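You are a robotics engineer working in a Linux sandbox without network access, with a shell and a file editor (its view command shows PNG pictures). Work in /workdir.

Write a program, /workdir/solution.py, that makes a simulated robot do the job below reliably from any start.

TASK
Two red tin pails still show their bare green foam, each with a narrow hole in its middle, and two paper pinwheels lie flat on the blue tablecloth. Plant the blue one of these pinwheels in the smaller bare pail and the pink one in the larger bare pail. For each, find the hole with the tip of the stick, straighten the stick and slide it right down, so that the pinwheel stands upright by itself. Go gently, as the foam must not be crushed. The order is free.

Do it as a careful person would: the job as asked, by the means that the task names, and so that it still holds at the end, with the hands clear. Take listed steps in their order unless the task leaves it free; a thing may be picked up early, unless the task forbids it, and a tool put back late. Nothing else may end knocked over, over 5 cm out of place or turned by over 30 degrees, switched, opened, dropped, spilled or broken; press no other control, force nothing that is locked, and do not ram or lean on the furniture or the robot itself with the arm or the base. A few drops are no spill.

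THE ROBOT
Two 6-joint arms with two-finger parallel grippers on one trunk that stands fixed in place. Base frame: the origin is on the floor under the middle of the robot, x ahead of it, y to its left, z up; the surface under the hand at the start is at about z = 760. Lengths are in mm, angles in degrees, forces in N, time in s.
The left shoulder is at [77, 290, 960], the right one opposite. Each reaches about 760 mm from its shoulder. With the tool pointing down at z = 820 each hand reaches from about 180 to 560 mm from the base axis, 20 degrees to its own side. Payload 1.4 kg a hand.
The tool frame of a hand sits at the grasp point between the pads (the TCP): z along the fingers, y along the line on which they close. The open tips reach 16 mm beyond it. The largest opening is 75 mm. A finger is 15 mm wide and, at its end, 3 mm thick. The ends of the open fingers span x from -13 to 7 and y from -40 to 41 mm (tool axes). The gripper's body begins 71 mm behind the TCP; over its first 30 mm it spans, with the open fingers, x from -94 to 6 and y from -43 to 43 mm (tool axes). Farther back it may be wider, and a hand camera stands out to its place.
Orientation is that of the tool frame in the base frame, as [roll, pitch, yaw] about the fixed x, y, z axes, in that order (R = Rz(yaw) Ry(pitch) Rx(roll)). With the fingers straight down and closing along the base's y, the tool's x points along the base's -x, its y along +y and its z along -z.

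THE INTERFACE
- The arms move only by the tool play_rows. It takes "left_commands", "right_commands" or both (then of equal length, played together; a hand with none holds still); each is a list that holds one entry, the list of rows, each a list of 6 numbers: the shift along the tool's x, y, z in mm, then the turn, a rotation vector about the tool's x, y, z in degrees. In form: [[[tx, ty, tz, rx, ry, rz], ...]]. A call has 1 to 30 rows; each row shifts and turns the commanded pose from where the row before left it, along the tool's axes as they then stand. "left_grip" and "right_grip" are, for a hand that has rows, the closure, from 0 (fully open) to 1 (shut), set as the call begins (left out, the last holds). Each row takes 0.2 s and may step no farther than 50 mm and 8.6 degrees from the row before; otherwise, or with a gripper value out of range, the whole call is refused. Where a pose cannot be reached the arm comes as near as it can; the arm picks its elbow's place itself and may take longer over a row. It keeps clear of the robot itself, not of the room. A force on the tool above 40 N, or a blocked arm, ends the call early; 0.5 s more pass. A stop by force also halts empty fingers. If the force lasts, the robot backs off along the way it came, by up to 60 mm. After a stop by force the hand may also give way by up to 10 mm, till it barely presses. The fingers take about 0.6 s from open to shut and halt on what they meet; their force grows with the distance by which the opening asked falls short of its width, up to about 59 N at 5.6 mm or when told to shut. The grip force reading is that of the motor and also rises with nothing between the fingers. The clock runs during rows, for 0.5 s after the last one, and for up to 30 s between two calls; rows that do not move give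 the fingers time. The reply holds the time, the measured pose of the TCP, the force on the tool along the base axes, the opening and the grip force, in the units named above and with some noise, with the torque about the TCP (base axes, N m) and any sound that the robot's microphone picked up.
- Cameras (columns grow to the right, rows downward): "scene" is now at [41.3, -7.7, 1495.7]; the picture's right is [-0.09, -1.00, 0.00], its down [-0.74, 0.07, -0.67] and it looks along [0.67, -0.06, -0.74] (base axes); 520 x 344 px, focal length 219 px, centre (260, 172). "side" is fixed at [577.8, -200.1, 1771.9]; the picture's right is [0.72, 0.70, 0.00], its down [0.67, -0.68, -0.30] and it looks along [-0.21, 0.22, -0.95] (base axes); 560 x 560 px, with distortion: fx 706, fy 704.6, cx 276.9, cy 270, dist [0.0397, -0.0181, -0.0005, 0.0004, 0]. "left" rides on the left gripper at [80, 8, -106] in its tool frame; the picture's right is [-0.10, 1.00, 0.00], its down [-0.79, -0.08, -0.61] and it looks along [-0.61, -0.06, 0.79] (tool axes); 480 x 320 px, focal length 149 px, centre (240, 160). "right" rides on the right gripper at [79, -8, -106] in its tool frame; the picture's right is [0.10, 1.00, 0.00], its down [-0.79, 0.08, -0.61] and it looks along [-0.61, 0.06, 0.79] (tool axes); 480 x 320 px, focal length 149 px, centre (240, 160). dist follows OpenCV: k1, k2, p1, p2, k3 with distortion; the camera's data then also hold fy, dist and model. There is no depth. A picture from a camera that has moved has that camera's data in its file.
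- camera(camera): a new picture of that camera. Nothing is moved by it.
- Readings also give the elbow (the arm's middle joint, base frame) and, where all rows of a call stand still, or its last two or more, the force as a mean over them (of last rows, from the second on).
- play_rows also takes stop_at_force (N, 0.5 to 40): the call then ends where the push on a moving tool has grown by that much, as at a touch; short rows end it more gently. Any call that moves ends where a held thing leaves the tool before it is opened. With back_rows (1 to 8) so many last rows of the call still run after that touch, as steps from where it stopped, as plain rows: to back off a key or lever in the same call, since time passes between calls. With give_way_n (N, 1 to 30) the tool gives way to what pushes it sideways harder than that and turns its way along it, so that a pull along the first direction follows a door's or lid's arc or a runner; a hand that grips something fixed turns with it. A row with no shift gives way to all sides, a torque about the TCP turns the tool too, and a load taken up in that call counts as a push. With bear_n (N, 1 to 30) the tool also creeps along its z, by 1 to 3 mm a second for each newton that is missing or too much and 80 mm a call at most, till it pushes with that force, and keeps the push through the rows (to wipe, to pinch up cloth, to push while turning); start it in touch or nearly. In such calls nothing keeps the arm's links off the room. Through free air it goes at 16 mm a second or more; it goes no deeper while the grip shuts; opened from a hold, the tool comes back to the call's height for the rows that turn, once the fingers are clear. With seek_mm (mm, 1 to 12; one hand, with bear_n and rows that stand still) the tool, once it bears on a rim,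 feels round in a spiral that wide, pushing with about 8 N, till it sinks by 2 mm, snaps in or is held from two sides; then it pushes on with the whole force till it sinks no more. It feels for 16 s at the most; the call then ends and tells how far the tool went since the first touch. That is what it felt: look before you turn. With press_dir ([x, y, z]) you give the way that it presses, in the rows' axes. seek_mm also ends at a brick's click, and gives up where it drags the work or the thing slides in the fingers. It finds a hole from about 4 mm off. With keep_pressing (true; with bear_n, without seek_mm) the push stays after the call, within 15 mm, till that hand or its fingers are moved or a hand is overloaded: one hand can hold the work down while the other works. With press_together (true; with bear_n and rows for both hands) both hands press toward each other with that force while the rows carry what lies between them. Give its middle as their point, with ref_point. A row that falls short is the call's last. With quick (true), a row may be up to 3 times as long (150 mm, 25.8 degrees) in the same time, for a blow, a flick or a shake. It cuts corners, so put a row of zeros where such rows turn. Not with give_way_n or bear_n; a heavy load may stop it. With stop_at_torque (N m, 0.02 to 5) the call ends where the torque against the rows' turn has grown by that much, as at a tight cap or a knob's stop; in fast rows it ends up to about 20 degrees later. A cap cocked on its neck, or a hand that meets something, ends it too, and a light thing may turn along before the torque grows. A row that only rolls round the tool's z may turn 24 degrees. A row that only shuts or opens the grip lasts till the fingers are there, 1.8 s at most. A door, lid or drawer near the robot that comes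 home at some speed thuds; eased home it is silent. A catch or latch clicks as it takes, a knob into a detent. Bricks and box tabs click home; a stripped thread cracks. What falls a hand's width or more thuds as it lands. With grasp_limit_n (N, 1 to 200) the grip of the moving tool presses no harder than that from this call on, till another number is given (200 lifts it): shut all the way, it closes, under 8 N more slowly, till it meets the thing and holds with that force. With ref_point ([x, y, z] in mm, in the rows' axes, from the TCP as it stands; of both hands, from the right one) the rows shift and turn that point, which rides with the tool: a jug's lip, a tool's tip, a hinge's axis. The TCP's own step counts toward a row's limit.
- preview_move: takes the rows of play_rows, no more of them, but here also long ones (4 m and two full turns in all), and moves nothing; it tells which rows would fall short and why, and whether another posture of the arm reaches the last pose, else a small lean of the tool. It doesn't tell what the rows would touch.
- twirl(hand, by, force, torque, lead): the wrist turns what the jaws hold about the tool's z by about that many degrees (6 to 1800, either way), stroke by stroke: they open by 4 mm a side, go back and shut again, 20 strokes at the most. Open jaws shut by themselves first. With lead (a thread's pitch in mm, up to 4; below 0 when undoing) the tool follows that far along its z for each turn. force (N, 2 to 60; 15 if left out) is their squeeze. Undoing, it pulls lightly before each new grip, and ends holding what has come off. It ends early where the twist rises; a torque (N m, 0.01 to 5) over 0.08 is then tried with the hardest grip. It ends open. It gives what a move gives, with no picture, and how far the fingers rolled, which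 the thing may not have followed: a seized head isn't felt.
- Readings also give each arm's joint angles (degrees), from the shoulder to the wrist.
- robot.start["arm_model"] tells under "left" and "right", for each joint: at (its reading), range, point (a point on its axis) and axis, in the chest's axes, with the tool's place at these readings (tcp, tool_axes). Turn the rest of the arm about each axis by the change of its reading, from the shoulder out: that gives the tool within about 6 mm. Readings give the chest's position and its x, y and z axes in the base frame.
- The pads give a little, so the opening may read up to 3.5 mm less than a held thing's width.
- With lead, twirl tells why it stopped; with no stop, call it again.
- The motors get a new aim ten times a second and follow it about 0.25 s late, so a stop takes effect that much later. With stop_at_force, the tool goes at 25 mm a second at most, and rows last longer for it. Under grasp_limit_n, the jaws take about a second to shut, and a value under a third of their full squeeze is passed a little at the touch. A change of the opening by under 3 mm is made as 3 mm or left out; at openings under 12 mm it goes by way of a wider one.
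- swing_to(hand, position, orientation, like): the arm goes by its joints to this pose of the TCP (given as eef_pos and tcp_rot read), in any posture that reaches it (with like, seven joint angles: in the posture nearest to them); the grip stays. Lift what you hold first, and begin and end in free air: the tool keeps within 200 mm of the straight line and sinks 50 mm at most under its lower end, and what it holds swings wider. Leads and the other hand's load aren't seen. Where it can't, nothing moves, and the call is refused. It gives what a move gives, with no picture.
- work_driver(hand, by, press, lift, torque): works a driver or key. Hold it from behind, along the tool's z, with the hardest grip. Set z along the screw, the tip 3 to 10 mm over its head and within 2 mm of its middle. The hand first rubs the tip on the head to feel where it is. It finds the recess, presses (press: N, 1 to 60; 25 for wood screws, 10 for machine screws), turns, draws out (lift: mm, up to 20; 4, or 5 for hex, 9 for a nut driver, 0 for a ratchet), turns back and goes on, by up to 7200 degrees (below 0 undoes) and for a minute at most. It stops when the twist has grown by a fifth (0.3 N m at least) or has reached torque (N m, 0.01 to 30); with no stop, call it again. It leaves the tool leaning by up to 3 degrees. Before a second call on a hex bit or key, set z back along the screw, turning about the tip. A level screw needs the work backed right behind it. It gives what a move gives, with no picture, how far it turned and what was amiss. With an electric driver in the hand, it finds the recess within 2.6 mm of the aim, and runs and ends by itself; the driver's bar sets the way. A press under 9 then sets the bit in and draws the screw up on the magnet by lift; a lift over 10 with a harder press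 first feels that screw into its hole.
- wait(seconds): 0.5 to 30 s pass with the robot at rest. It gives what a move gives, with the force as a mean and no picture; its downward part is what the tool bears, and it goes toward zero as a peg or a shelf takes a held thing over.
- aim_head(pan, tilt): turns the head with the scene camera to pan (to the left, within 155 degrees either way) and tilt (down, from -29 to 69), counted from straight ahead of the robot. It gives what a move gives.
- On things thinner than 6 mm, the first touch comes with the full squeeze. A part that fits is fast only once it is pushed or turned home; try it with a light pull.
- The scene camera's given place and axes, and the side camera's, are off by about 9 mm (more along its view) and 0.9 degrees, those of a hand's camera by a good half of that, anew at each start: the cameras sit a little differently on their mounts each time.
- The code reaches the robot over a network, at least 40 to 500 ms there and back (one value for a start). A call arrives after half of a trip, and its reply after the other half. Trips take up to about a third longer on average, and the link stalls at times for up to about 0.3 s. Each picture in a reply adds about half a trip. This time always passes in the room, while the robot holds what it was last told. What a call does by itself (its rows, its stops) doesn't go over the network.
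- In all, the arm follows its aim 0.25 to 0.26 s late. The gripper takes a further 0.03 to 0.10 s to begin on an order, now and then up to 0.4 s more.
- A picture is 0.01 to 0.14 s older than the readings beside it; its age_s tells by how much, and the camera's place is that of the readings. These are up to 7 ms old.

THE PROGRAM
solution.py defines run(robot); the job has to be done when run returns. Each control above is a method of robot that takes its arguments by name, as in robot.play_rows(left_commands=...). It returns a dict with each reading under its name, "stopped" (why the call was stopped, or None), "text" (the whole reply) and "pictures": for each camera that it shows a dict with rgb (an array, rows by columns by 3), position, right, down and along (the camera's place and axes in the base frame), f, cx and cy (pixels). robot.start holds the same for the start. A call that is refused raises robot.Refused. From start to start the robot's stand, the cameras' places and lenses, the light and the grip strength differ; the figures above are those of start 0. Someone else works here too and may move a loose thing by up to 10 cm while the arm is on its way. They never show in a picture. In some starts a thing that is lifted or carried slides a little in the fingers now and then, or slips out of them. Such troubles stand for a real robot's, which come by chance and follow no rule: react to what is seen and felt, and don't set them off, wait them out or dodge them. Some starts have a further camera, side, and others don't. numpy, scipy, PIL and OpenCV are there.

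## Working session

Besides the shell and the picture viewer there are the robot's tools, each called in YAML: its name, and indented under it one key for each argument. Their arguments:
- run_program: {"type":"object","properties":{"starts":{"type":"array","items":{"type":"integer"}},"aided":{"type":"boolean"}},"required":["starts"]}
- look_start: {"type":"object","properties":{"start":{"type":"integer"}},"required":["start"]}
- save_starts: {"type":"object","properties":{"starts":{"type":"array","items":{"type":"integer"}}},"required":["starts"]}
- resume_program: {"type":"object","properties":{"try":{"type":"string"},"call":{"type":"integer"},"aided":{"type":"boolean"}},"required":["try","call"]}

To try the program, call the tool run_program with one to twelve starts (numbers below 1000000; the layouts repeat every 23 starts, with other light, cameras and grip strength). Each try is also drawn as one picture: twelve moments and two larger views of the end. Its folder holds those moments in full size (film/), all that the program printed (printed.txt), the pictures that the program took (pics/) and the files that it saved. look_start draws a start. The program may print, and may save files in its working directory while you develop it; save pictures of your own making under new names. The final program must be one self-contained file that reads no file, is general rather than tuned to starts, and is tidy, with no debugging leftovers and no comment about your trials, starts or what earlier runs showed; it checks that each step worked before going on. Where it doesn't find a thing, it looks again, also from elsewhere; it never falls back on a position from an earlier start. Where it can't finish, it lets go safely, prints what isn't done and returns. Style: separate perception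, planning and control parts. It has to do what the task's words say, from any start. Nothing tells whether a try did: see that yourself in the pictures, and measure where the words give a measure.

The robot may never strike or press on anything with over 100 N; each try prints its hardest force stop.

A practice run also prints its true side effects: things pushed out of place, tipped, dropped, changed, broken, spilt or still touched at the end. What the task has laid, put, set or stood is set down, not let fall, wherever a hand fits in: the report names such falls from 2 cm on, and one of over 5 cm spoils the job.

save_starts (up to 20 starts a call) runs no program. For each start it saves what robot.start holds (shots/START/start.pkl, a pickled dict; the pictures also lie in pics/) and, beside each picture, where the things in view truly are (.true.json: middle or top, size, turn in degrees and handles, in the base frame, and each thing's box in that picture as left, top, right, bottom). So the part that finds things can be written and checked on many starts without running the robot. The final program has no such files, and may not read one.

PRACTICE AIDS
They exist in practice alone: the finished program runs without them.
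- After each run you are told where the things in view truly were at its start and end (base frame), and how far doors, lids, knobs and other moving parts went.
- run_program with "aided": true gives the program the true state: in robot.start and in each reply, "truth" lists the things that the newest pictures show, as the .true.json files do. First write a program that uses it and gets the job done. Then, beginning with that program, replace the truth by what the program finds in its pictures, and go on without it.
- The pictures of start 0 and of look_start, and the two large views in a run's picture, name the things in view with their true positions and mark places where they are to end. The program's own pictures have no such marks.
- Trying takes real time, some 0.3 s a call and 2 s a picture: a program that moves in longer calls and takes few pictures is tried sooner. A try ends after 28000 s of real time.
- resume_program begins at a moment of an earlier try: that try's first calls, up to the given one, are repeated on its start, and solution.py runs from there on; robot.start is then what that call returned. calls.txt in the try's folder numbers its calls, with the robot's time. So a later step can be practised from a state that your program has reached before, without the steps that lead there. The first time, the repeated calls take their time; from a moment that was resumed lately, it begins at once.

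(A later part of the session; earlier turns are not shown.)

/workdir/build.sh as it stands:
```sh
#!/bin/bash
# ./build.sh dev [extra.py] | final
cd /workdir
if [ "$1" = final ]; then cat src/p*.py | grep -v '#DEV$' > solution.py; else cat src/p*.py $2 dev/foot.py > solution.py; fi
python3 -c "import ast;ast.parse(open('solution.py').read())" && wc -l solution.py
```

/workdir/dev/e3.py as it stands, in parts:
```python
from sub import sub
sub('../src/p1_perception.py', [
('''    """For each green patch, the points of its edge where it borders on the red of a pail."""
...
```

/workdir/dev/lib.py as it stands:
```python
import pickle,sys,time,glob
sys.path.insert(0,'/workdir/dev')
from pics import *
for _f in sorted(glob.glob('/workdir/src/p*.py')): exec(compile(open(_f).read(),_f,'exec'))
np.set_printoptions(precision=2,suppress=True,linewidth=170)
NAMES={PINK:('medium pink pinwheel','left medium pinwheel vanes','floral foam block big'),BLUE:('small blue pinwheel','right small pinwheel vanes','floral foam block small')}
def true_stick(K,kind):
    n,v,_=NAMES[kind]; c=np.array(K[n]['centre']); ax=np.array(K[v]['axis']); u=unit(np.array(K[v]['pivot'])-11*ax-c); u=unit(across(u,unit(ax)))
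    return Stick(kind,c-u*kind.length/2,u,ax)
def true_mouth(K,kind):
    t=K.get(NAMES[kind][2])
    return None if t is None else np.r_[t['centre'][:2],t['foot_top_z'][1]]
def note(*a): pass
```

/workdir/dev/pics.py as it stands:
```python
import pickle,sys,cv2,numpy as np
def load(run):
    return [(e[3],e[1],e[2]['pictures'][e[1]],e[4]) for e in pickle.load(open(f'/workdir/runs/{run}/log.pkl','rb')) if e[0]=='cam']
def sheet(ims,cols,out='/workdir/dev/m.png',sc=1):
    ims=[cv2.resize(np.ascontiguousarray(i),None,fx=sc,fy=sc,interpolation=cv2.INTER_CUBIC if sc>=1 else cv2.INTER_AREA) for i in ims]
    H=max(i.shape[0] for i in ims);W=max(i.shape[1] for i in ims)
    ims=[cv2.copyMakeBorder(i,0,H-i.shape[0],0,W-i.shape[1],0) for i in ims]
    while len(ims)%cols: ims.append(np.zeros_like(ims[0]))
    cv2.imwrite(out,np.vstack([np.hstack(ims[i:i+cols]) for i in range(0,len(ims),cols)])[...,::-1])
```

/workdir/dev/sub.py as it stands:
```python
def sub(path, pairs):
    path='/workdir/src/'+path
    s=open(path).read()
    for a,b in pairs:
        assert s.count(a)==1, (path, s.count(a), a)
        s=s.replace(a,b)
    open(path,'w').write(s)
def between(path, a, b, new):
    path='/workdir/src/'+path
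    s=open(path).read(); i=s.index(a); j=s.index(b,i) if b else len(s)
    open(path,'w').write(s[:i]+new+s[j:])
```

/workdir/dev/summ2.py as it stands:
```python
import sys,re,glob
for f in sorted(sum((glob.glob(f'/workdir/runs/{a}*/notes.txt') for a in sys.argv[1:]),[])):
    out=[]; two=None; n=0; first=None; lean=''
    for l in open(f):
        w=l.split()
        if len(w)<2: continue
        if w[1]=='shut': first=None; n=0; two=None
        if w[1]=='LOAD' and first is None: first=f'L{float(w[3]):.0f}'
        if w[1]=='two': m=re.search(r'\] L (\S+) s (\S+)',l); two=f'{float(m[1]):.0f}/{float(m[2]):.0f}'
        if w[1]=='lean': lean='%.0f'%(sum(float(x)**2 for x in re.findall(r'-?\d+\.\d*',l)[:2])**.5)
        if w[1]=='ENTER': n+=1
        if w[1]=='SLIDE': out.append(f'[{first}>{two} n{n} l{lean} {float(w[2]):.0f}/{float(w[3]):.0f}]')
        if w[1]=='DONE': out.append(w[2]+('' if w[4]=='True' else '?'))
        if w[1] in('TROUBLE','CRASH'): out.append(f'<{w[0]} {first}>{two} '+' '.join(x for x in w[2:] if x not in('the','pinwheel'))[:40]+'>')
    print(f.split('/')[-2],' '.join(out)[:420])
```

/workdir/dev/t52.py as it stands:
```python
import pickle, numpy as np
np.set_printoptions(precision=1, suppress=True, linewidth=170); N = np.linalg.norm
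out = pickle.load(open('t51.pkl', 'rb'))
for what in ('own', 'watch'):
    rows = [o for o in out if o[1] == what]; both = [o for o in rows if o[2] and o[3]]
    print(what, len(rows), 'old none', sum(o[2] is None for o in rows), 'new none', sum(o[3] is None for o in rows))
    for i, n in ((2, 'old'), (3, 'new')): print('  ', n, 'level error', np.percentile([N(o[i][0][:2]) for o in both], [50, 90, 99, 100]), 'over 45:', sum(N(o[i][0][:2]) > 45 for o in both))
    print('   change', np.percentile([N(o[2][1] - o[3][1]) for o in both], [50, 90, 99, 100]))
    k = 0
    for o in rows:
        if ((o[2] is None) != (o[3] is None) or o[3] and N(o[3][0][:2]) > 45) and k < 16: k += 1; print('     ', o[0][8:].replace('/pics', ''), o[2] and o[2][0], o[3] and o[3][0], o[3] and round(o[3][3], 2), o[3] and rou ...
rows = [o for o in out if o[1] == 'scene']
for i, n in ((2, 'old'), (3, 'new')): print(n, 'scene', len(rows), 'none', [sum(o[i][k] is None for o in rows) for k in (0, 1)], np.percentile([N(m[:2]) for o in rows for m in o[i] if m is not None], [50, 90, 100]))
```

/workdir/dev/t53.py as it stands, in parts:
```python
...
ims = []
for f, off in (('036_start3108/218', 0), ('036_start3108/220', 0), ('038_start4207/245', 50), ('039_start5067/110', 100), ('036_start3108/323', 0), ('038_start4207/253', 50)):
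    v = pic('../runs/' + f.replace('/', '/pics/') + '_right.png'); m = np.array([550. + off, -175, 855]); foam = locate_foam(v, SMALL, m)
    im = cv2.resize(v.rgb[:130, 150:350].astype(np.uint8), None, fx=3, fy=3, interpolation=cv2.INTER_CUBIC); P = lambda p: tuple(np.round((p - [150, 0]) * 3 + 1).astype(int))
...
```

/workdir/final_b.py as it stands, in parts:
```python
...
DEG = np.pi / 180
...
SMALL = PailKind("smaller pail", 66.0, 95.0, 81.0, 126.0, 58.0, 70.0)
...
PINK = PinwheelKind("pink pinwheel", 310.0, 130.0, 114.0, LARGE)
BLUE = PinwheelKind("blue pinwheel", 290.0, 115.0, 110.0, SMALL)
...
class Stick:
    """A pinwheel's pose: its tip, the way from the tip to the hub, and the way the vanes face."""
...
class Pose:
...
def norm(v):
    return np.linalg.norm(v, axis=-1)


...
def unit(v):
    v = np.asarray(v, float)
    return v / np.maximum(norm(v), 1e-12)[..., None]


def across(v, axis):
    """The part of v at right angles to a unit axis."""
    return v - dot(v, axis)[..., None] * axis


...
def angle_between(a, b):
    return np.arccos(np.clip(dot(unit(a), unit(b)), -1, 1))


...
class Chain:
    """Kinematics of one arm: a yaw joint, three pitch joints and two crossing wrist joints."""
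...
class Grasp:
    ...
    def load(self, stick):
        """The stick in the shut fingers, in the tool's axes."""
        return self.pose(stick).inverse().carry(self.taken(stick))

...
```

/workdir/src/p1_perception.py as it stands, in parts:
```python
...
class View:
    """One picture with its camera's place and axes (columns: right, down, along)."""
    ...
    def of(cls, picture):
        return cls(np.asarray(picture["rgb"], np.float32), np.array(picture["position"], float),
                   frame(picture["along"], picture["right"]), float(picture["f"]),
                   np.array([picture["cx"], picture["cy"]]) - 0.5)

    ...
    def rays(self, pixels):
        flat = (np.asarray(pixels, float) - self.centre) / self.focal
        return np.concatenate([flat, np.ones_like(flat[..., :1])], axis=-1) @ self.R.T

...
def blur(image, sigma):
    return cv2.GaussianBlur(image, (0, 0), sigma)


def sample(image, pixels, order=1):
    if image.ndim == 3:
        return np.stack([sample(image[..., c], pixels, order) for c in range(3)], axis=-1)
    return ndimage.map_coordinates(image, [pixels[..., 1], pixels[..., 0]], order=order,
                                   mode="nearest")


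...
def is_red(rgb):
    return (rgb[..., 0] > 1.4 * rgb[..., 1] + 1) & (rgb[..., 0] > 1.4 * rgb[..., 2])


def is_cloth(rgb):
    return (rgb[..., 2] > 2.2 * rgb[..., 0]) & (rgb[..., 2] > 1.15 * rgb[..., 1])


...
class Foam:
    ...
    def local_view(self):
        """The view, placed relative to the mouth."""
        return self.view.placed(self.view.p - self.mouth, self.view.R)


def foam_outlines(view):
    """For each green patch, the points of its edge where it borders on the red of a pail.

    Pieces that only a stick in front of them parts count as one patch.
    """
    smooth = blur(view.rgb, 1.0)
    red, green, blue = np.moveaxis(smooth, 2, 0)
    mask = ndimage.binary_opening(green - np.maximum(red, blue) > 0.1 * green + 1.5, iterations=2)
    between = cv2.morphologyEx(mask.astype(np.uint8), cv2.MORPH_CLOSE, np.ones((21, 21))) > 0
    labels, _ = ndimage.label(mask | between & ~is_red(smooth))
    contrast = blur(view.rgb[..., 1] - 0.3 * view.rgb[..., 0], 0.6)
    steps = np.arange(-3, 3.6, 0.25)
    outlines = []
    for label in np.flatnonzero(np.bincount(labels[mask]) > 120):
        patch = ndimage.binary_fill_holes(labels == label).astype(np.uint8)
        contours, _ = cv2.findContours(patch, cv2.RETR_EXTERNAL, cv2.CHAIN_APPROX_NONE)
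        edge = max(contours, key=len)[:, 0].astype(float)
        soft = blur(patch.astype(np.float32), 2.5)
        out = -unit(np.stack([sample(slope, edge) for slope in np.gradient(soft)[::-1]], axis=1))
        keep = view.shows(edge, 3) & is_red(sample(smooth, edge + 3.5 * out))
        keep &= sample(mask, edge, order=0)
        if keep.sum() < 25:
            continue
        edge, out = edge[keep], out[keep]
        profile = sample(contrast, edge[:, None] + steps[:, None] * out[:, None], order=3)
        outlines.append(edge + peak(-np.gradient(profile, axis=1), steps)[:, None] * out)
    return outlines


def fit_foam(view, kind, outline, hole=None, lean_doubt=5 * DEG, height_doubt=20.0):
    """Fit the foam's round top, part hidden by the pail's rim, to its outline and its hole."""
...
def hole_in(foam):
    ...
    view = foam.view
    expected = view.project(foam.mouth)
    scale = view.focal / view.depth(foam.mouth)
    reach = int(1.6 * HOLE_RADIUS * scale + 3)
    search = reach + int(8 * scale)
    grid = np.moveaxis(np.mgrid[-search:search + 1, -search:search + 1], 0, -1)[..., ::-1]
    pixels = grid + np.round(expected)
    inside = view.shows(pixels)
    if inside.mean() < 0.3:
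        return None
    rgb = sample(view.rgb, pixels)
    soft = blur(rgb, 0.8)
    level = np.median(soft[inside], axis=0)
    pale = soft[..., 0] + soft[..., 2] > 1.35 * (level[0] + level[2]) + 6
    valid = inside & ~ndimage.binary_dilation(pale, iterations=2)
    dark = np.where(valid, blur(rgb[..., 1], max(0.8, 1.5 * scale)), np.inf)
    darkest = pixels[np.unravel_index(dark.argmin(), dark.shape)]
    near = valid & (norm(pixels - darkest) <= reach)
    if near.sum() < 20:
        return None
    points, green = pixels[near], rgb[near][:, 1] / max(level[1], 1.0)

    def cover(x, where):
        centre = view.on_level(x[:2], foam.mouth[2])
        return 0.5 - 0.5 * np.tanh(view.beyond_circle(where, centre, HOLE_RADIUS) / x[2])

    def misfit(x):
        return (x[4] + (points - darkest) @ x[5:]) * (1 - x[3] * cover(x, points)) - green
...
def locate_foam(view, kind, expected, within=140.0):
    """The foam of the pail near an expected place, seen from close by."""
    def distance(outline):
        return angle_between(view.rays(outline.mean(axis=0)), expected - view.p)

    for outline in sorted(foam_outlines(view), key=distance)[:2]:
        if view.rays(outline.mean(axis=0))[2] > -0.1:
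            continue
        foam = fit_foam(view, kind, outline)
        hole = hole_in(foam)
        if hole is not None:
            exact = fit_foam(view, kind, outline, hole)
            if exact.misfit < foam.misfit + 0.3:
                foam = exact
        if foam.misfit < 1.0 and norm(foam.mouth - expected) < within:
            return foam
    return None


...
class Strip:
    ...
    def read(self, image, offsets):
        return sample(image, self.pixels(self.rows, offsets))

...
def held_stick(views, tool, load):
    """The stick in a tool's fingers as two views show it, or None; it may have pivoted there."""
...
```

View /workdir/m.png

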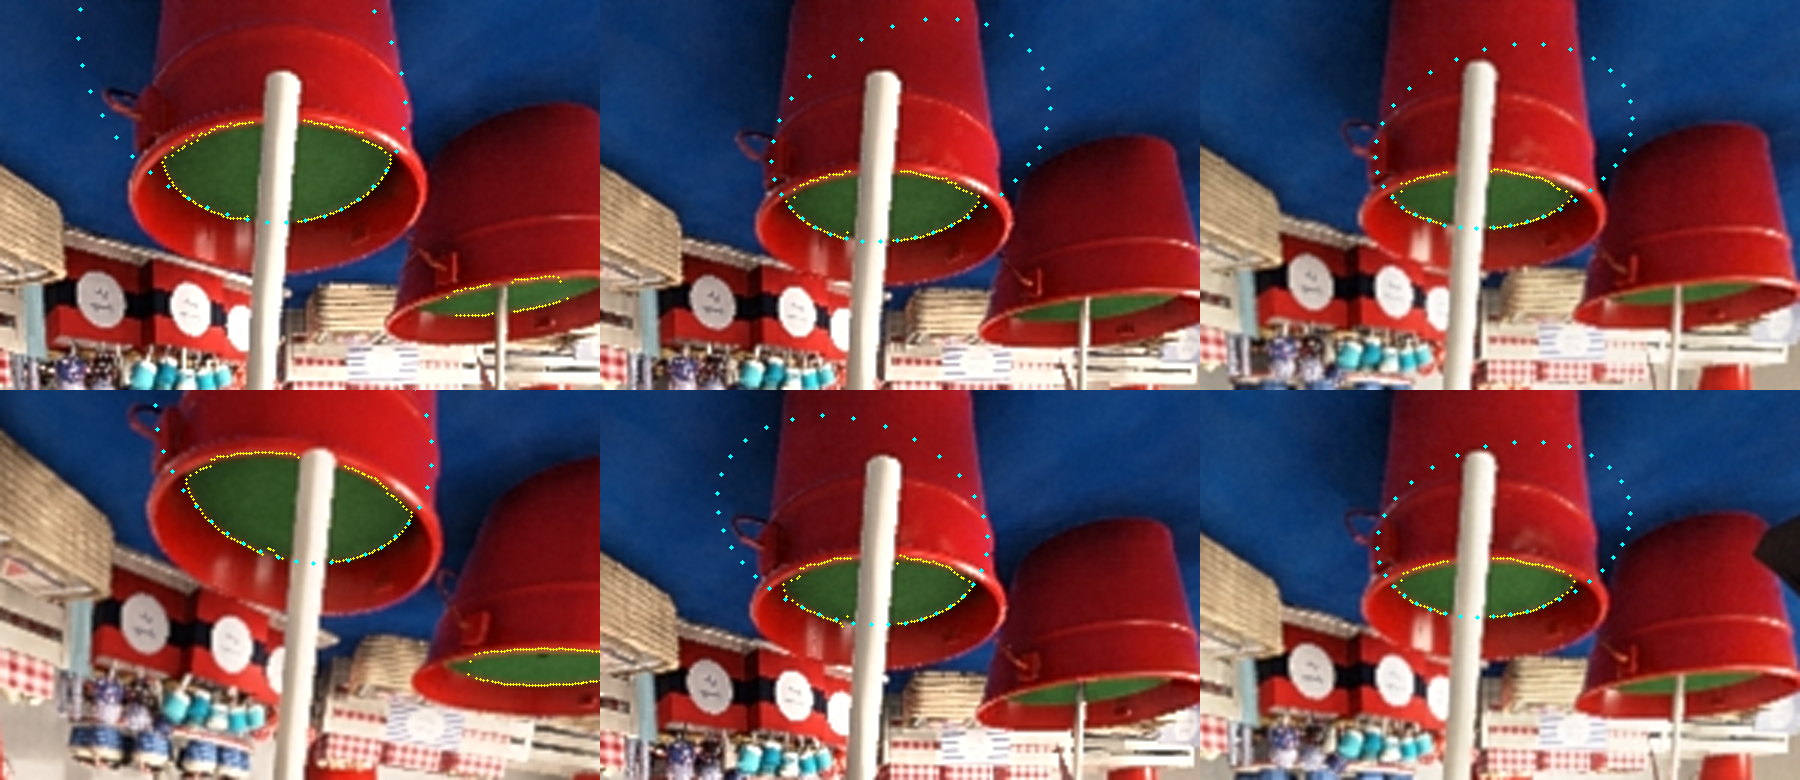

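```bash
cd /workdir/dev; cat > t54.py <<'EOF'
from lib import *
import json, lib
def pic(f):
    d = json.load(open(f[:-4] + '.json')); d['rgb'] = cv2.imread(f)[..., ::-1]; return View.of(d)
_ls = least_squares; M = [None]
def ls(fun, x0, **k):
    r = _ls(fun, x0, **k); t = _ls(fun, np.r_[M[0], np.zeros(4)], **k)
    print('    from', x0[:2] - M[0][:2], '->', r.x[:3] - M[0], r.x[3:5] / DEG, r.x[5:], round(r.cost, 1), r.nfev, '| from truth', t.x[:3] - M[0], t.x[3:5] / DEG, t.x[5:], round(t.cost, 1)); return r
lib.least_squares = ls
for f, off in (('036_start3108/218', 0), ('036_start3108/220', 0), ('038_start4207/245', 50), ('039_start5067/110', 100), ('039_start5093/180', 100)):
    v = pic('../runs/' + f.replace('/', '/pics/') + '_right.png'); M[0] = m = np.array([550. + off, -175, 855]); print(f)
    o = min(foam_outlines(v), key=lambda o: angle_between(v.rays(o.mean(axis=0)), m - v.p)); fit_foam(v, SMALL, o)
EOF
python3 t54.py
```

```text
036_start3108/218
    from [46.07 33.52] -> [-7.02 -7.76  0.59] [-1.77  5.09] [1.86 0.79] 47.9 18 | from truth [-7.02 -7.76  0.59] [-1.77  5.09] [1.86 0.79] 47.9
    from [11.33  3.06] -> [-8.54 -8.3  -0.27] [-1.81  5.36] [3.08 1.01] 47.7 20 | from truth [-7.02 -7.76  0.59] [-1.77  5.09] [1.86 0.79] 47.9
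036_start3108/220
    from [57.26 44.05] -> [ -7.27 -10.59   1.31] [-1.27  4.85] [ 3.76 -0.8 ] 29.7 15 | from truth [ -7.27 -10.59   1.31] [-1.27  4.85] [ 3.76 -0.8 ] 29.7
    from [23.01 13.04] -> [ -7.27 -10.59   1.31] [-1.27  4.85] [ 3.76 -0.8 ] 29.7 13 | from truth [ -7.27 -10.59   1.31] [-1.27  4.85] [ 3.76 -0.8 ] 29.7
038_start4207/245
    from [45.57 28.32] -> [  3.48 -11.06   9.28] [0.1  1.91] [ 3.26 -0.78] 25.8 10 | from truth [  3.48 -11.06   9.28] [0.1  1.91] [ 3.26 -0.78] 25.8
    from [11.35 -2.72] -> [  3.48 -11.06   9.28] [0.1  1.91] [ 3.26 -0.78] 25.8 15 | from truth [  3.48 -11.06   9.28] [0.1  1.91] [ 3.26 -0.78] 25.8
039_start5067/110
    from [-13.9   -8.08] -> [-5.87 -4.62 -4.81] [-0.84 -1.17] [ 2.98 -0.12] 50.7 11 | from truth [-5.87 -4.62 -4.81] [-0.84 -1.17] [ 2.98 -0.12] 50.7
    from [-52.77 -33.06] -> [-6.87 -6.07 -5.73] [-1.1  -1.06] [3.57 1.03] 50.8 23 | from truth [-5.87 -4.62 -4.81] [-0.84 -1.17] [ 2.98 -0.12] 50.7
039_start5093/180
    from [40.27 32.46] -> [ 5.53 -4.18  5.31] [0.35 1.69] [ 2.49 -1.81] 58.0 16 | from truth [ 5.53 -4.18  5.31] [0.35 1.69] [ 2.49 -1.81] 58.0
    from [3.92 3.95] -> [ 5.53 -4.18  5.31] [0.35 1.69] [ 2.49 -1.81] 58.0 19 | from truth [ 5.53 -4.18  5.31] [0.35 1.69] [ 2.49 -1.81] 58.0
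```

```bash
cd /workdir/dev; cat > e4.py <<'EOF'
from sub import sub
sub('../src/p1_perception.py', [
('''def is_cloth(rgb):
''', '''def is_green(rgb):
    return 0.9 * rgb[..., 1] - 1.5 > np.maximum(rgb[..., 0], rgb[..., 2])


def is_cloth(rgb):
'''),
('''    red, green, blue = np.moveaxis(smooth, 2, 0)
    mask = ndimage.binary_opening(green - np.maximum(red, blue) > 0.1 * green + 1.5, iterations=2)
''', '''    mask = ndimage.binary_opening(is_green(smooth), iterations=2)
'''),
('''    if inside.mean() < 0.3:
        return None
    rgb = sample(view.rgb, pixels)
    soft = blur(rgb, 0.8)
    level = np.median(soft[inside], axis=0)
    pale = soft[..., 0] + soft[..., 2] > 1.35 * (level[0] + level[2]) + 6
    valid = inside & ~ndimage.binary_dilation(pale, iterations=2)
''', '''    rgb = sample(view.rgb, pixels)
    soft = blur(rgb, 0.8)
    on_foam = inside & is_green(soft)
    if on_foam.mean() < 0.25:
        return None
    level = np.median(soft[on_foam], axis=0)
    pale = soft[..., 0] + soft[..., 2] > 1.35 * (level[0] + level[2]) + 6
    rim = is_red(soft) & (soft[..., 0] > level[0])
    valid = inside & ~ndimage.binary_dilation(pale | rim, iterations=2)
'''),
('''            if exact.misfit < foam.misfit + 0.3:
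''', '''            if exact.misfit < foam.misfit + 0.3 and norm(exact.mouth - foam.mouth) < 25:
''')])
EOF
python3 e4.py; cp t51.pkl t51_a.pkl; python3 t51.py; python3 t52.py
```

```text
2005 1520
own 872 old none 4 new none 0
   old level error [  6.9  17.5  44.  127.2] over 45: 9
   new level error [ 6.1 11.4 20.8 23.4] over 45: 0
   change [  0.3  17.7  62.9 122.8]
      036_start3108/326_right.png None [ -6.4 -18.8  10.5] 0.35 420
      036_start3108/331_right.png None [  0.4 -16.8   4.6] 0.76 429
      039_start5093/179_right.png None [ 8.6 -0.1  4.6] 0.57 396
      039_start5093/180_right.png None [ 8.  -0.2  5.6] 0.61 395
watch 547 old none 0 new none 0
   old level error [ 9.9 18.9 36.8 40.3] over 45: 0
   new level error [ 9.9 18.9 36.8 40.3] over 45: 0
   change [0.  0.3 1.3 4.3]
old scene 101 none [0, 0] [11.2 21.7 33.4]
new scene 101 none [0, 0] [11.2 21.7 33.4]
```

```bash
cd /workdir/dev; cat > t55.py <<'EOF'
import os; os.environ['OMP_NUM_THREADS'] = os.environ['OPENBLAS_NUM_THREADS'] = '1'
from lib import *
import re
from multiprocessing import Pool
cv2.setNumThreads(1)
OLD = {'__name__': 'lib'}
for f in sorted(glob.glob('/workdir/src_036/p[01]*.py')): exec(open(f).read(), OLD)
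def job(d):
    log = pickle.load(open(d + '/log.pkl', 'rb')); out = []
    if 'truth' not in log[0][2]: return out
    for l in open(d + '/notes.txt'):
        m = re.match(r'\s*(\d+) two .*\] L (\S+) s (\S+)', l)
        if not m or int(m[1]) >= len(log): continue
        n, L, s = int(m[1]), float(m[2]), float(m[3]) * DEG
        try:
            side = log[n - 1][1]['camera']; kind = PINK if side == 'left' else BLUE; ch = Chain(log[0][2], side)
            mouth = true_mouth(log[n][3], kind); T = true_stick(log[n][3], kind); row = []
            for fn in (OLD['locate_foam'], locate_foam):
                vs = [fn(View.of(log[k][2]['pictures'][log[k][1]['camera']]), kind.pail, mouth).local_view() for k in (n - 1, n)]
                R = vs[0].R @ ch.lens_axes.T; tool = Pose(vs[0].p - R @ ch.lens, R)
                ax = -np.array([np.cos(s), 0, np.sin(s)]); load = Stick(kind, -L * ax, ax, unit(across(np.array([0, 0, 1.]), ax)))
                st = held_stick(vs, tool, load); row += [norm((st.tip - (T.tip - mouth))[:2]), abs((st.tip - (T.tip - mouth))[2]), angle_between(T.axis, st.axis) / DEG]
            out.append(row + [(T.tip - mouth)[2]])
        except (AttributeError, KeyError, TypeError): pass
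    return out
if __name__ == '__main__':
    ds = [d for r in ('027', '028', '029', '030', '037', '040') for d in sorted(glob.glob(f'../runs/{r}_*')) if os.path.exists(d + '/log.pkl')]
    with Pool(2) as p: R = np.array(sum(p.map(job, ds, 1), []))
    for name, sel in (('low', R[:, 6] < 13), ('high', R[:, 6] >= 13)):
        print(name, sel.sum())
        for i, n in enumerate(('old xy', 'old z', 'old ang', 'new xy', 'new z', 'new ang')): print('  ', n, np.percentile(R[sel, i], [50, 90, 100]))
EOF
time python3 t55.py
```

```text
low 110
   old xy [0.85 1.55 2.4 ]
   old z [0.57 1.17 2.6 ]
   old ang [0.55 0.92 1.16]
   new xy [0.85 1.54 2.87]
   new z [0.57 1.21 2.91]
   new ang [0.54 0.91 1.16]
high 179
   old xy [ 0.91  1.83 83.06]
   old z [ 0.48  1.56 59.63]
   old ang [ 0.51  0.93 54.41]
   new xy [ 0.92  1.81 69.26]
   new z [ 0.47  1.56 63.83]
   new ang [ 0.51  0.93 66.18]
real	2m37.686s
user	4m44.513s
sys	0m6.618s
```

```bash
cd /workdir; ./build.sh final; cp solution.py final_c.py; ./build.sh dev
```

```text
1596 solution.py
1681 solution.py
```

run_program:
  starts: [6210,6211,6212,6213,6214,6215,6216,6217,6218,6220]
  aided: true

```text
start 6210: the program ran to its end; ended at 721 s after 370 calls; force stops 0; side effects: none; picture: runs/041_start6210/film.png
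truly, at the start (base frame, mm): small blue pinwheel middle [382.0, -240.0, 793.0], turned 5.0 degrees; medium pink pinwheel middle [435.0, 251.0, 797.0], turned -172.0 degrees; floral foam block middle [550.0, -175.0, 810.0], turned -90.0 degrees; small tin pail middle [550.0, -175.0, 823.0], turned -90.0 degrees; floral foam block middle [530.0, 90.0, 818.0], turned -88.0 degrees; medium tin pail middle [530.0, 90.0, 831.0], turned -90.0 degrees; right small pinwheel vanes middle [393.0, -372.0, 790.0], turned to 7.3 degrees (shut 0.0, open 360.0); right small pail handle middle [591.0, -175.0, 827.0], turned to -0.0 degrees (shut 0.0, open 266.0); left medium pail handle middle [578.0, 90.0, 828.0], turned to -0.0 degrees (shut 0.0, open 276.0); left medium pinwheel vanes middle [415.0, 392.0, 793.0], turned to 9.2 degrees (shut 0.0, open 360.0)
truly, at the end (base frame, mm): small blue pinwheel middle [551.0, -174.0, 930.0], turned 133.0 degrees; medium pink pinwheel middle [535.0, 91.0, 940.0], turned 29.0 degrees; medium left foam hole top [534.0, 92.0, 785.0], turned -89.0 degrees; right small pinwheel vanes middle [571.0, -154.0, 1059.0], turned to 12.6 degrees (shut 0.0, open 360.0); side plate middle [430.0, -740.0, 770.0], turned -90.0 degrees; side plate middle [430.0, 740.0, 770.0], turned -90.0 degrees; floral foam block middle [550.0, -175.0, 810.0], turned -91.0 degrees; small tin pail middle [550.0, -175.0, 823.0], turned -90.0 degrees
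truly, parts that move: right small pinwheel vanes turns from 0 (shut) to 360 (open) degrees: 7.3 at the start, 5.9 to 12.7 on the way, 12.6 at the end; right small pail handle turns from 0 (shut) to 266 (open) degrees: -0 at the start, -0 to -0 on the way, -0 at the end; left medium pail handle turns from 0 (shut) to 276 (open) degrees: -0 at the start, -0 to -0 on the way, -0 at the end; left medium pinwheel vanes turns from 0 (shut) to 360 (open) degrees: 9.2 at the start, 7.9 to 25.9 on the way, 24.5 at the end

start 6211: the program ran to its end; ended at 271 s after 208 calls; force stops 0; side effects: none; picture: runs/041_start6211/film.png
truly, at the start (base frame, mm): small blue pinwheel middle [482.0, -240.0, 793.0], turned 5.0 degrees; medium pink pinwheel middle [535.0, 251.0, 797.0], turned -172.0 degrees; right small pinwheel vanes middle [493.0, -372.0, 790.0], turned to 7.3 degrees (shut 0.0, open 360.0); floral foam block middle [630.0, 90.0, 818.0], turned -88.0 degrees; medium tin pail middle [630.0, 90.0, 831.0], turned -90.0 degrees; left medium pinwheel vanes middle [515.0, 392.0, 793.0], turned to 9.2 degrees (shut 0.0, open 360.0); left medium pail handle middle [678.0, 90.0, 828.0], turned to -0.0 degrees (shut 0.0, open 276.0)
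truly, at the end (base frame, mm): small blue pinwheel middle [648.0, -174.0, 930.0], turned 98.0 degrees; medium pink pinwheel middle [629.0, 91.0, 940.0], turned 84.0 degrees
truly, parts that move: right small pinwheel vanes turns from 0 (shut) to 360 (open) degrees: 7.3 at the start, 5.8 to 9.1 on the way, 9 at the end; left medium pinwheel vanes turns from 0 (shut) to 360 (open) degrees: 9.2 at the start, -0.1 to 9.2 on the way, 0 at the end; left medium pail handle turns from 0 (shut) to 276 (open) degrees: -0 at the start, -0 to -0 on the way, -0 at the end; right small pail handle turns from 0 (shut) to 266 (open) degrees: -0 at the start, -0 to -0 on the way, -0 at the end

start 6212: the program ran to its end; ended at 297 s after 203 calls; force stops 0; side effects: none; picture: runs/041_start6212/film.png
truly, at the start (base frame, mm): small blue pinwheel middle [432.0, -240.0, 793.0], turned 5.0 degrees; medium pink pinwheel middle [485.0, 251.0, 797.0], turned -172.0 degrees; medium left foam hole top [580.0, 90.0, 785.0], turned -88.0 degrees; right small pinwheel vanes middle [443.0, -372.0, 790.0], turned to 7.3 degrees (shut 0.0, open 360.0); floral foam block middle [580.0, 90.0, 818.0], turned -88.0 degrees; medium tin pail middle [580.0, 90.0, 831.0], turned -90.0 degrees; left medium pinwheel vanes middle [465.0, 393.0, 793.0], turned to 9.2 degrees (shut 0.0, open 360.0); left medium pail handle middle [628.0, 90.0, 828.0], turned to -0.0 degrees (shut 0.0, open 276.0); side plate middle [480.0, -740.0, 770.0], turned -90.0 degrees
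truly, at the end (base frame, mm): small blue pinwheel middle [602.0, -175.0, 930.0], turned 134.0 degrees; medium pink pinwheel middle [582.0, 90.0, 940.0], turned 58.0 degrees; medium left foam hole top [581.0, 91.0, 785.0], turned -88.0 degrees
truly, parts that move: right small pinwheel vanes turns from 0 (shut) to 360 (open) degrees: 7.3 at the start, 7.3 to 10 on the way, 10 at the end; left medium pinwheel vanes turns from 0 (shut) to 360 (open) degrees: 9.2 at the start, -0.1 to 9.2 on the way, -0.1 at the end; left medium pail handle turns from 0 (shut) to 276 (open) degrees: -0 at the start, -0 to -0 on the way, -0 at the end; right small pail handle turns from 0 (shut) to 266 (open) degrees: -0 at the start, -0 to -0 on the way, -0 at the end

start 6213: the program ran to its end; ended at 277 s after 200 calls; force stops 0; side effects: none; picture: runs/041_start6213/film.png
truly, at the start (base frame, mm): small blue pinwheel middle [382.0, -240.0, 793.0], turned 5.0 degrees; medium pink pinwheel middle [435.0, 251.0, 797.0], turned -172.0 degrees; floral foam block middle [530.0, 90.0, 818.0], turned -88.0 degrees; medium tin pail middle [530.0, 90.0, 831.0], turned -90.0 degrees; floral foam block middle [550.0, -175.0, 810.0], turned -90.0 degrees; small tin pail middle [550.0, -175.0, 823.0], turned -90.0 degrees; right small pinwheel vanes middle [393.0, -372.0, 790.0], turned to 7.3 degrees (shut 0.0, open 360.0); left medium pail handle middle [578.0, 90.0, 828.0], turned to -0.0 degrees (shut 0.0, open 276.0); right small pail handle middle [591.0, -175.0, 827.0], turned to -0.0 degrees (shut 0.0, open 266.0); left medium pinwheel vanes middle [415.0, 392.0, 793.0], turned to 9.2 degrees (shut 0.0, open 360.0)
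truly, at the end (base frame, mm): small blue pinwheel middle [553.0, -175.0, 930.0], turned 149.0 degrees; medium pink pinwheel middle [532.0, 90.0, 940.0], turned 57.0 degrees; right small pinwheel vanes middle [567.0, -151.0, 1059.0], turned to 9.1 degrees (shut 0.0, open 360.0); side plate middle [430.0, 740.0, 770.0], turned -90.0 degrees; small tin pail middle [550.0, -175.0, 823.0], turned -90.0 degrees; floral foam block middle [552.0, -176.0, 810.0], turned -90.0 degrees; side plate middle [430.0, -740.0, 770.0], turned -90.0 degrees
truly, parts that move: right small pinwheel vanes turns from 0 (shut) to 360 (open) degrees: 7.3 at the start, 7.3 to 9.1 on the way, 9.1 at the end; left medium pail handle turns from 0 (shut) to 276 (open) degrees: -0 at the start, -0 to -0 on the way, -0 at the end; right small pail handle turns from 0 (shut) to 266 (open) degrees: -0 at the start, -0 to -0 on the way, -0 at the end; left medium pinwheel vanes turns from 0 (shut) to 360 (open) degrees: 9.2 at the start, 4.6 to 9.2 on the way, 4.6 at the end

start 6214: the program ran to its end; ended at 398 s after 290 calls; force stops 0; side effects: none; picture: runs/041_start6214/film.png
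truly, at the start (base frame, mm): small blue pinwheel middle [482.0, -240.0, 793.0], turned 5.0 degrees; medium pink pinwheel middle [535.0, 251.0, 797.0], turned -172.0 degrees; right small pinwheel vanes middle [493.0, -372.0, 790.0], turned to 7.3 degrees (shut 0.0, open 360.0); floral foam block middle [650.0, -175.0, 810.0], turned -90.0 degrees; small tin pail middle [650.0, -175.0, 823.0], turned -90.0 degrees; floral foam block middle [630.0, 90.0, 818.0], turned -88.0 degrees; medium tin pail middle [630.0, 90.0, 831.0], turned -90.0 degrees; right small pail handle middle [691.0, -175.0, 827.0], turned to -0.0 degrees (shut 0.0, open 266.0)
truly, at the end (base frame, mm): small blue pinwheel middle [651.0, -176.0, 930.0], turned 109.0 degrees; medium pink pinwheel middle [632.0, 89.0, 940.0], turned 86.0 degrees
truly, parts that move: right small pinwheel vanes turns from 0 (shut) to 360 (open) degrees: 7.3 at the start, 7.3 to 23.3 on the way, 18.8 at the end; right small pail handle turns from 0 (shut) to 266 (open) degrees: -0 at the start, -0 to -0 on the way, -0 at the end; left medium pinwheel vanes turns from 0 (shut) to 360 (open) degrees: 9.2 at the start, 6.1 to 9.2 on the way, 6.3 at the end; left medium pail handle turns from 0 (shut) to 276 (open) degrees: -0 at the start, -0 to -0 on the way, -0 at the end

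start 6215: the program ran to its end; ended at 339 s after 202 calls; force stops 0; side effects: none; picture: runs/041_start6215/film.png
truly, at the start (base frame, mm): small blue pinwheel middle [432.0, -240.0, 793.0], turned 5.0 degrees; small right foam hole top [600.0, -175.0, 785.0], turned -90.0 degrees; medium pink pinwheel middle [485.0, 251.0, 797.0], turned -172.0 degrees; floral foam block middle [600.0, -175.0, 810.0], turned -90.0 degrees; right small pinwheel vanes middle [443.0, -372.0, 790.0], turned to 7.3 degrees (shut 0.0, open 360.0); small tin pail middle [600.0, -175.0, 823.0], turned -90.0 degrees; floral foam block middle [580.0, 90.0, 818.0], turned -88.0 degrees; medium tin pail middle [580.0, 90.0, 831.0], turned -90.0 degrees; right small pail handle middle [641.0, -175.0, 827.0], turned to -0.0 degrees (shut 0.0, open 266.0); left medium pail handle middle [628.0, 90.0, 828.0], turned to -0.0 degrees (shut 0.0, open 276.0); left medium pinwheel vanes middle [465.0, 392.0, 793.0], turned to 9.2 degrees (shut 0.0, open 360.0)
truly, at the end (base frame, mm): small blue pinwheel middle [597.0, -177.0, 930.0], turned 127.0 degrees; medium pink pinwheel middle [585.0, 92.0, 940.0], turned 53.0 degrees; side plate middle [480.0, -740.0, 770.0], turned -90.0 degrees
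truly, parts that move: right small pinwheel vanes turns from 0 (shut) to 360 (open) degrees: 7.3 at the start, 7.3 to 20.9 on the way, 20.8 at the end; right small pail handle turns from 0 (shut) to 266 (open) degrees: -0 at the start, -0 to -0 on the way, -0 at the end; left medium pail handle turns from 0 (shut) to 276 (open) degrees: -0 at the start, -0 to -0 on the way, -0 at the end; left medium pinwheel vanes turns from 0 (shut) to 360 (open) degrees: 9.2 at the start, 4.7 to 10.8 on the way, 5 at the end

start 6216: the program ran to its end; ended at 290 s after 199 calls; force stops 0; side effects: none; picture: runs/041_start6216/film.png
truly, at the start (base frame, mm): small blue pinwheel middle [382.0, -240.0, 793.0], turned 5.0 degrees; small right foam hole top [550.0, -175.0, 785.0], turned -90.0 degrees; medium pink pinwheel middle [435.0, 251.0, 797.0], turned -172.0 degrees; floral foam block middle [550.0, -175.0, 810.0], turned -90.0 degrees; small tin pail middle [550.0, -175.0, 823.0], turned -90.0 degrees; floral foam block middle [530.0, 90.0, 818.0], turned -88.0 degrees; medium tin pail middle [530.0, 90.0, 831.0], turned -90.0 degrees; right small pinwheel vanes middle [393.0, -372.0, 790.0], turned to 7.3 degrees (shut 0.0, open 360.0); right small pail handle middle [591.0, -175.0, 827.0], turned to -0.0 degrees (shut 0.0, open 266.0); left medium pail handle middle [578.0, 90.0, 828.0], turned to -0.0 degrees (shut 0.0, open 276.0); left medium pinwheel vanes middle [415.0, 392.0, 793.0], turned to 9.2 degrees (shut 0.0, open 360.0)
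truly, at the end (base frame, mm): small blue pinwheel middle [552.0, -176.0, 930.0], turned 149.0 degrees; small right foam hole top [552.0, -177.0, 785.0], turned -89.0 degrees; medium pink pinwheel middle [532.0, 89.0, 940.0], turned 62.0 degrees; right small pinwheel vanes middle [566.0, -153.0, 1060.0], turned to 11.4 degrees (shut 0.0, open 360.0); side plate middle [430.0, -740.0, 770.0], turned -90.0 degrees; side plate middle [430.0, 740.0, 770.0], turned -90.0 degrees; floral foam block middle [552.0, -177.0, 810.0], turned -89.0 degrees; small tin pail middle [550.0, -175.0, 823.0], turned -90.0 degrees
truly, parts that move: right small pinwheel vanes turns from 0 (shut) to 360 (open) degrees: 7.3 at the start, 7.3 to 11.5 on the way, 11.4 at the end; right small pail handle turns from 0 (shut) to 266 (open) degrees: -0 at the start, -0 to -0 on the way, -0 at the end; left medium pail handle turns from 0 (shut) to 276 (open) degrees: -0 at the start, -0 to -0 on the way, -0 at the end; left medium pinwheel vanes turns from 0 (shut) to 360 (open) degrees: 9.2 at the start, 3.2 to 9.2 on the way, 3.3 at the end

start 6217: the program ran to its end; ended at 545 s after 401 calls; force stops 0; side effects: none; picture: runs/041_start6217/film.png
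truly, at the start (base frame, mm): small blue pinwheel middle [482.0, -240.0, 793.0], turned 5.0 degrees; medium pink pinwheel middle [535.0, 251.0, 797.0], turned -172.0 degrees; right small pinwheel vanes middle [493.0, -372.0, 790.0], turned to 7.3 degrees (shut 0.0, open 360.0); floral foam block middle [630.0, 90.0, 818.0], turned -88.0 degrees; medium tin pail middle [630.0, 90.0, 831.0], turned -90.0 degrees
truly, at the end (base frame, mm): small blue pinwheel middle [654.0, -173.0, 930.0], turned 108.0 degrees; medium pink pinwheel middle [398.0, 278.0, 796.0], turned 142.0 degrees; left medium pinwheel vanes middle [485.0, 391.0, 794.0], turned to -68.5 degrees (shut 0.0, open 360.0)
truly, parts that move: right small pinwheel vanes turns from 0 (shut) to 360 (open) degrees: 7.3 at the start, 7.3 to 10 on the way, 10 at the end; left medium pinwheel vanes turns from 0 (shut) to 360 (open) degrees: 9.2 at the start, -68.5 to 9.2 on the way, -68.5 at the end; left medium pail handle turns from 0 (shut) to 276 (open) degrees: -0 at the start, -0 to -0 on the way, -0 at the end; right small pail handle turns from 0 (shut) to 266 (open) degrees: -0 at the start, -0 to -0 on the way, -0 at the end
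Not done: the pink pinwheel isn't seen to stand in the larger pail.
The last trouble was that no loose pinwheel with a bare pail is in sight.

start 6218: the program ran to its end; ended at 303 s after 231 calls; force stops 0; side effects: none; picture: runs/041_start6218/film.png
truly, at the start (base frame, mm): small blue pinwheel middle [432.0, -240.0, 793.0], turned 5.0 degrees; medium pink pinwheel middle [485.0, 251.0, 797.0], turned -172.0 degrees; right small pinwheel vanes middle [443.0, -372.0, 790.0], turned to 7.3 degrees (shut 0.0, open 360.0); floral foam block middle [600.0, -175.0, 810.0], turned -90.0 degrees; small tin pail middle [600.0, -175.0, 823.0], turned -90.0 degrees; floral foam block middle [580.0, 90.0, 818.0], turned -88.0 degrees; medium tin pail middle [580.0, 90.0, 831.0], turned -90.0 degrees; right small pail handle middle [641.0, -175.0, 827.0], turned to -0.0 degrees (shut 0.0, open 266.0); left medium pail handle middle [628.0, 90.0, 828.0], turned to -0.0 degrees (shut 0.0, open 276.0); left medium pinwheel vanes middle [465.0, 392.0, 793.0], turned to 9.2 degrees (shut 0.0, open 360.0)
truly, at the end (base frame, mm): small blue pinwheel middle [602.0, -176.0, 930.0], turned 108.0 degrees; medium pink pinwheel middle [585.0, 89.0, 940.0], turned 57.0 degrees
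truly, parts that move: right small pinwheel vanes turns from 0 (shut) to 360 (open) degrees: 7.3 at the start, 7.3 to 11.4 on the way, 11.4 at the end; right small pail handle turns from 0 (shut) to 266 (open) degrees: -0 at the start, -0 to -0 on the way, -0 at the end; left medium pail handle turns from 0 (shut) to 276 (open) degrees: -0 at the start, -0 to -0 on the way, -0 at the end; left medium pinwheel vanes turns from 0 (shut) to 360 (open) degrees: 9.2 at the start, 5.4 to 9.2 on the way, 5.6 at the end

start 6220: the program ran to its end; ended at 345 s after 251 calls; force stops 0; side effects: none; picture: runs/041_start6220/film.png
truly, at the start (base frame, mm): small blue pinwheel middle [482.0, -240.0, 793.0], turned 5.0 degrees; medium pink pinwheel middle [535.0, 251.0, 797.0], turned -172.0 degrees; medium left foam hole top [630.0, 90.0, 785.0], turned -88.0 degrees; right small pinwheel vanes middle [493.0, -372.0, 790.0], turned to 7.3 degrees (shut 0.0, open 360.0); floral foam block middle [630.0, 90.0, 818.0], turned -88.0 degrees; medium tin pail middle [630.0, 90.0, 831.0], turned -90.0 degrees
truly, at the end (base frame, mm): small blue pinwheel middle [651.0, -174.0, 930.0], turned 118.0 degrees; medium pink pinwheel middle [633.0, 88.0, 940.0], turned 77.0 degrees; medium left foam hole top [632.0, 89.0, 785.0], turned -88.0 degrees
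truly, parts that move: right small pinwheel vanes turns from 0 (shut) to 360 (open) degrees: 7.3 at the start, 6.5 to 7.9 on the way, 7.9 at the end; left medium pinwheel vanes turns from 0 (shut) to 360 (open) degrees: 9.2 at the start, 3.9 to 9.4 on the way, 5.4 at the end; left medium pail handle turns from 0 (shut) to 276 (open) degrees: -0 at the start, -0 to -0 on the way, -0 at the end; right small pail handle turns from 0 (shut) to 266 (open) degrees: -0 at the start, -0 to -0 on the way, -0 at the end
```

```bash
cd /workdir; python3 dev/summ2.py 041; grep -v -E ' steer|press' runs/041_start6217/notes.txt | head -24 | cut -c1-200; ls runs/041_start6217/pics | grep png | sed 's/.png//; s/_left/l/; s/_right/r/; s/_scene/S/' | sort -n | head -24 | tr '\n' ' '
```

```text
041_start6210 <35 L108>None pink has slid in fingers> [L108>106/29 n1 l6 70/68] blue <182 L110>None pink has slid in fingers> <241 L110>None pink has slid in fingers> [L108>106/29 n1 l6 87/86] pink
041_start6211 [L116>109/28 n1 l4 87/88] pink [L106>108/28 n1 l6 70/69] blue
041_start6212 [L115>106/28 n1 l6 87/86] pink [L102>96/27 n1 l6 70/68] blue
041_start6213 [L108>94/26 n1 l6 78/77] pink [L107>101/26 n1 l6 70/69] blue
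041_start6214 [L115>109/28 n1 l6 87/86] pink <135 L109>None blue has slid in fingers> [L108>99/27 n2 l4 70/69] blue
041_start6215 [L110>106/25 n1 l6 87/85] pink [L108>97/29 n1 l6 70/69] blue
041_start6216 [L111>107/27 n1 l6 87/87] pink [L106>99/28 n1 l6 70/71] blue
041_start6217 <35 L117>None pink has slid in fingers> [L108>100/29 n3 l5 70/70] blue <245 L108>100/29 no loose with a bare pail is in sight> <257 L108>100/29 no loose with a bare pail is in sight> <269 L108>100/29 no loose with a bare pail is in sight> <281 L108>100/29 no loose with a bare pail is in sight> <293 L108>100/29 no loose with a bare pail is in sight> <305 L108>100/29 no loose with a bare pail is in sight> <317 L108>100
041_start6218 [L108>104/26 n2 l6 87/86] pink [L107>98/29 n1 l6 70/68] blue
041_start6220 [L113>106/29 n2 l5 87/88] pink [L107>98/30 n1 l6 70/70] blue
  4 survey {'larger pail': ([627.53, 82.68, 872.09]), 'smaller pail': ([ 647.72, -181.71, 855.41])} {'blue pinwheel': (([ 469.58, -103.27, 764. ]), ([ 0.09, -0.98, 0.18])), 'pink pinwheel': (([556.01,
  4 grasp Grasp(side='left', roll=(-0.2617993877991494), skew=(0.0), aside=([-3.48, -0.41, 0. ]))
  8 stick [-6.88 10.95 0. ]
 11 stick [-1.03 -0.34 0. ]
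 14 stick [-0.78 -3.96 0. ]
 31 shut 6.70 [-0.02 -3.11 5.67]
 32 LOAD L 116.7 s 29.2 g [-0. 0. 0.] gap 6.7 | TL 116.6 s 28.6 g [ 0.9 -0.6 -1.6]
 35 LOAD L 116.7 s 18.2 g [-0. 0. 0.] gap 6.6 | TL 117.3 s 22.8 g [ 0.7 -0.3 -1.6]
 35 TROUBLE the pink pinwheel has slid in the fingers
 72 survey {'smaller pail': ([ 647.23, -181.76, 855.43]), 'larger pail': ([628.54, 82.65, 871.96])} {'blue pinwheel': (([ 469.31, -103.16, 764. ]), ([ 0.09, -0.98, 0.18]))}
 72 grasp Grasp(side='right', roll=(0.05235987755982989), skew=(0.0), aside=([-3.49, -0.32, 0. ]))
 75 stick [ 0.06 12.88 0. ]
 80 stick [4.48 0.35 0. ]
 83 stick [-0.08 2.42 0. ]
 92 shut 5.90 [ 0.17 4.45 -6.35]
 93 LOAD L 107.6 s 28.8 g [-0. -0. 0.] gap 5.9 | TL 96.8 s 29.2 g [ 3.5 -1. -6.3]
 96 LOAD L 107.6 s 28.8 g [0. 0. 0.] gap 5.9 | TL 97.8 s 29.2 g [ 3.4 -1.8 -6.1]
 99 LOAD L 107.7 s 28.7 g [0. 0. 0.] gap 5.9 | TL 92.1 s 30.9 g [ 4.5 1.8 -7.5]
100 foam [-2.85 5.1 0. ] 30.00 [ -2.8 4.25 103.48 16.55 61.63 -20.4 ]
104 watch 4.91 [14.07]
106 sight [-126.89 -80.51 86.75] [-0.41 0.32] T [-136.1 -88.5 96.3] [-2.7 2.2] m[ 650. -175. 855.] 0
109 sight [-48.03 -31.3 54.45] [0.1 0.39] T [-56.9 -39.1 62.3] [-2.8 2.4] m[ 650. -175. 855.] 0
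112 two [-8.09 -5.82 7.5 ] L 99.9 s 29.6 g [ 5.6 4.9 -9.9] gap 5.9 | TL 92.4 s 30.4 g [ 5.4 0. -9.2]
112 sight [-17.92 -11.79 33.49] [-2.07 1.94] T [-19.2 -12.3 33.1] [-1.9 1.7] m[ 650. -175. 855.] 0
000S 000_side 000l 000r 005S 010l 014l 017l 039l 043l 077S 079S 081S 083S 085S 087S 091r 097r 100r 112r 115r 119r 120r 125l 
```

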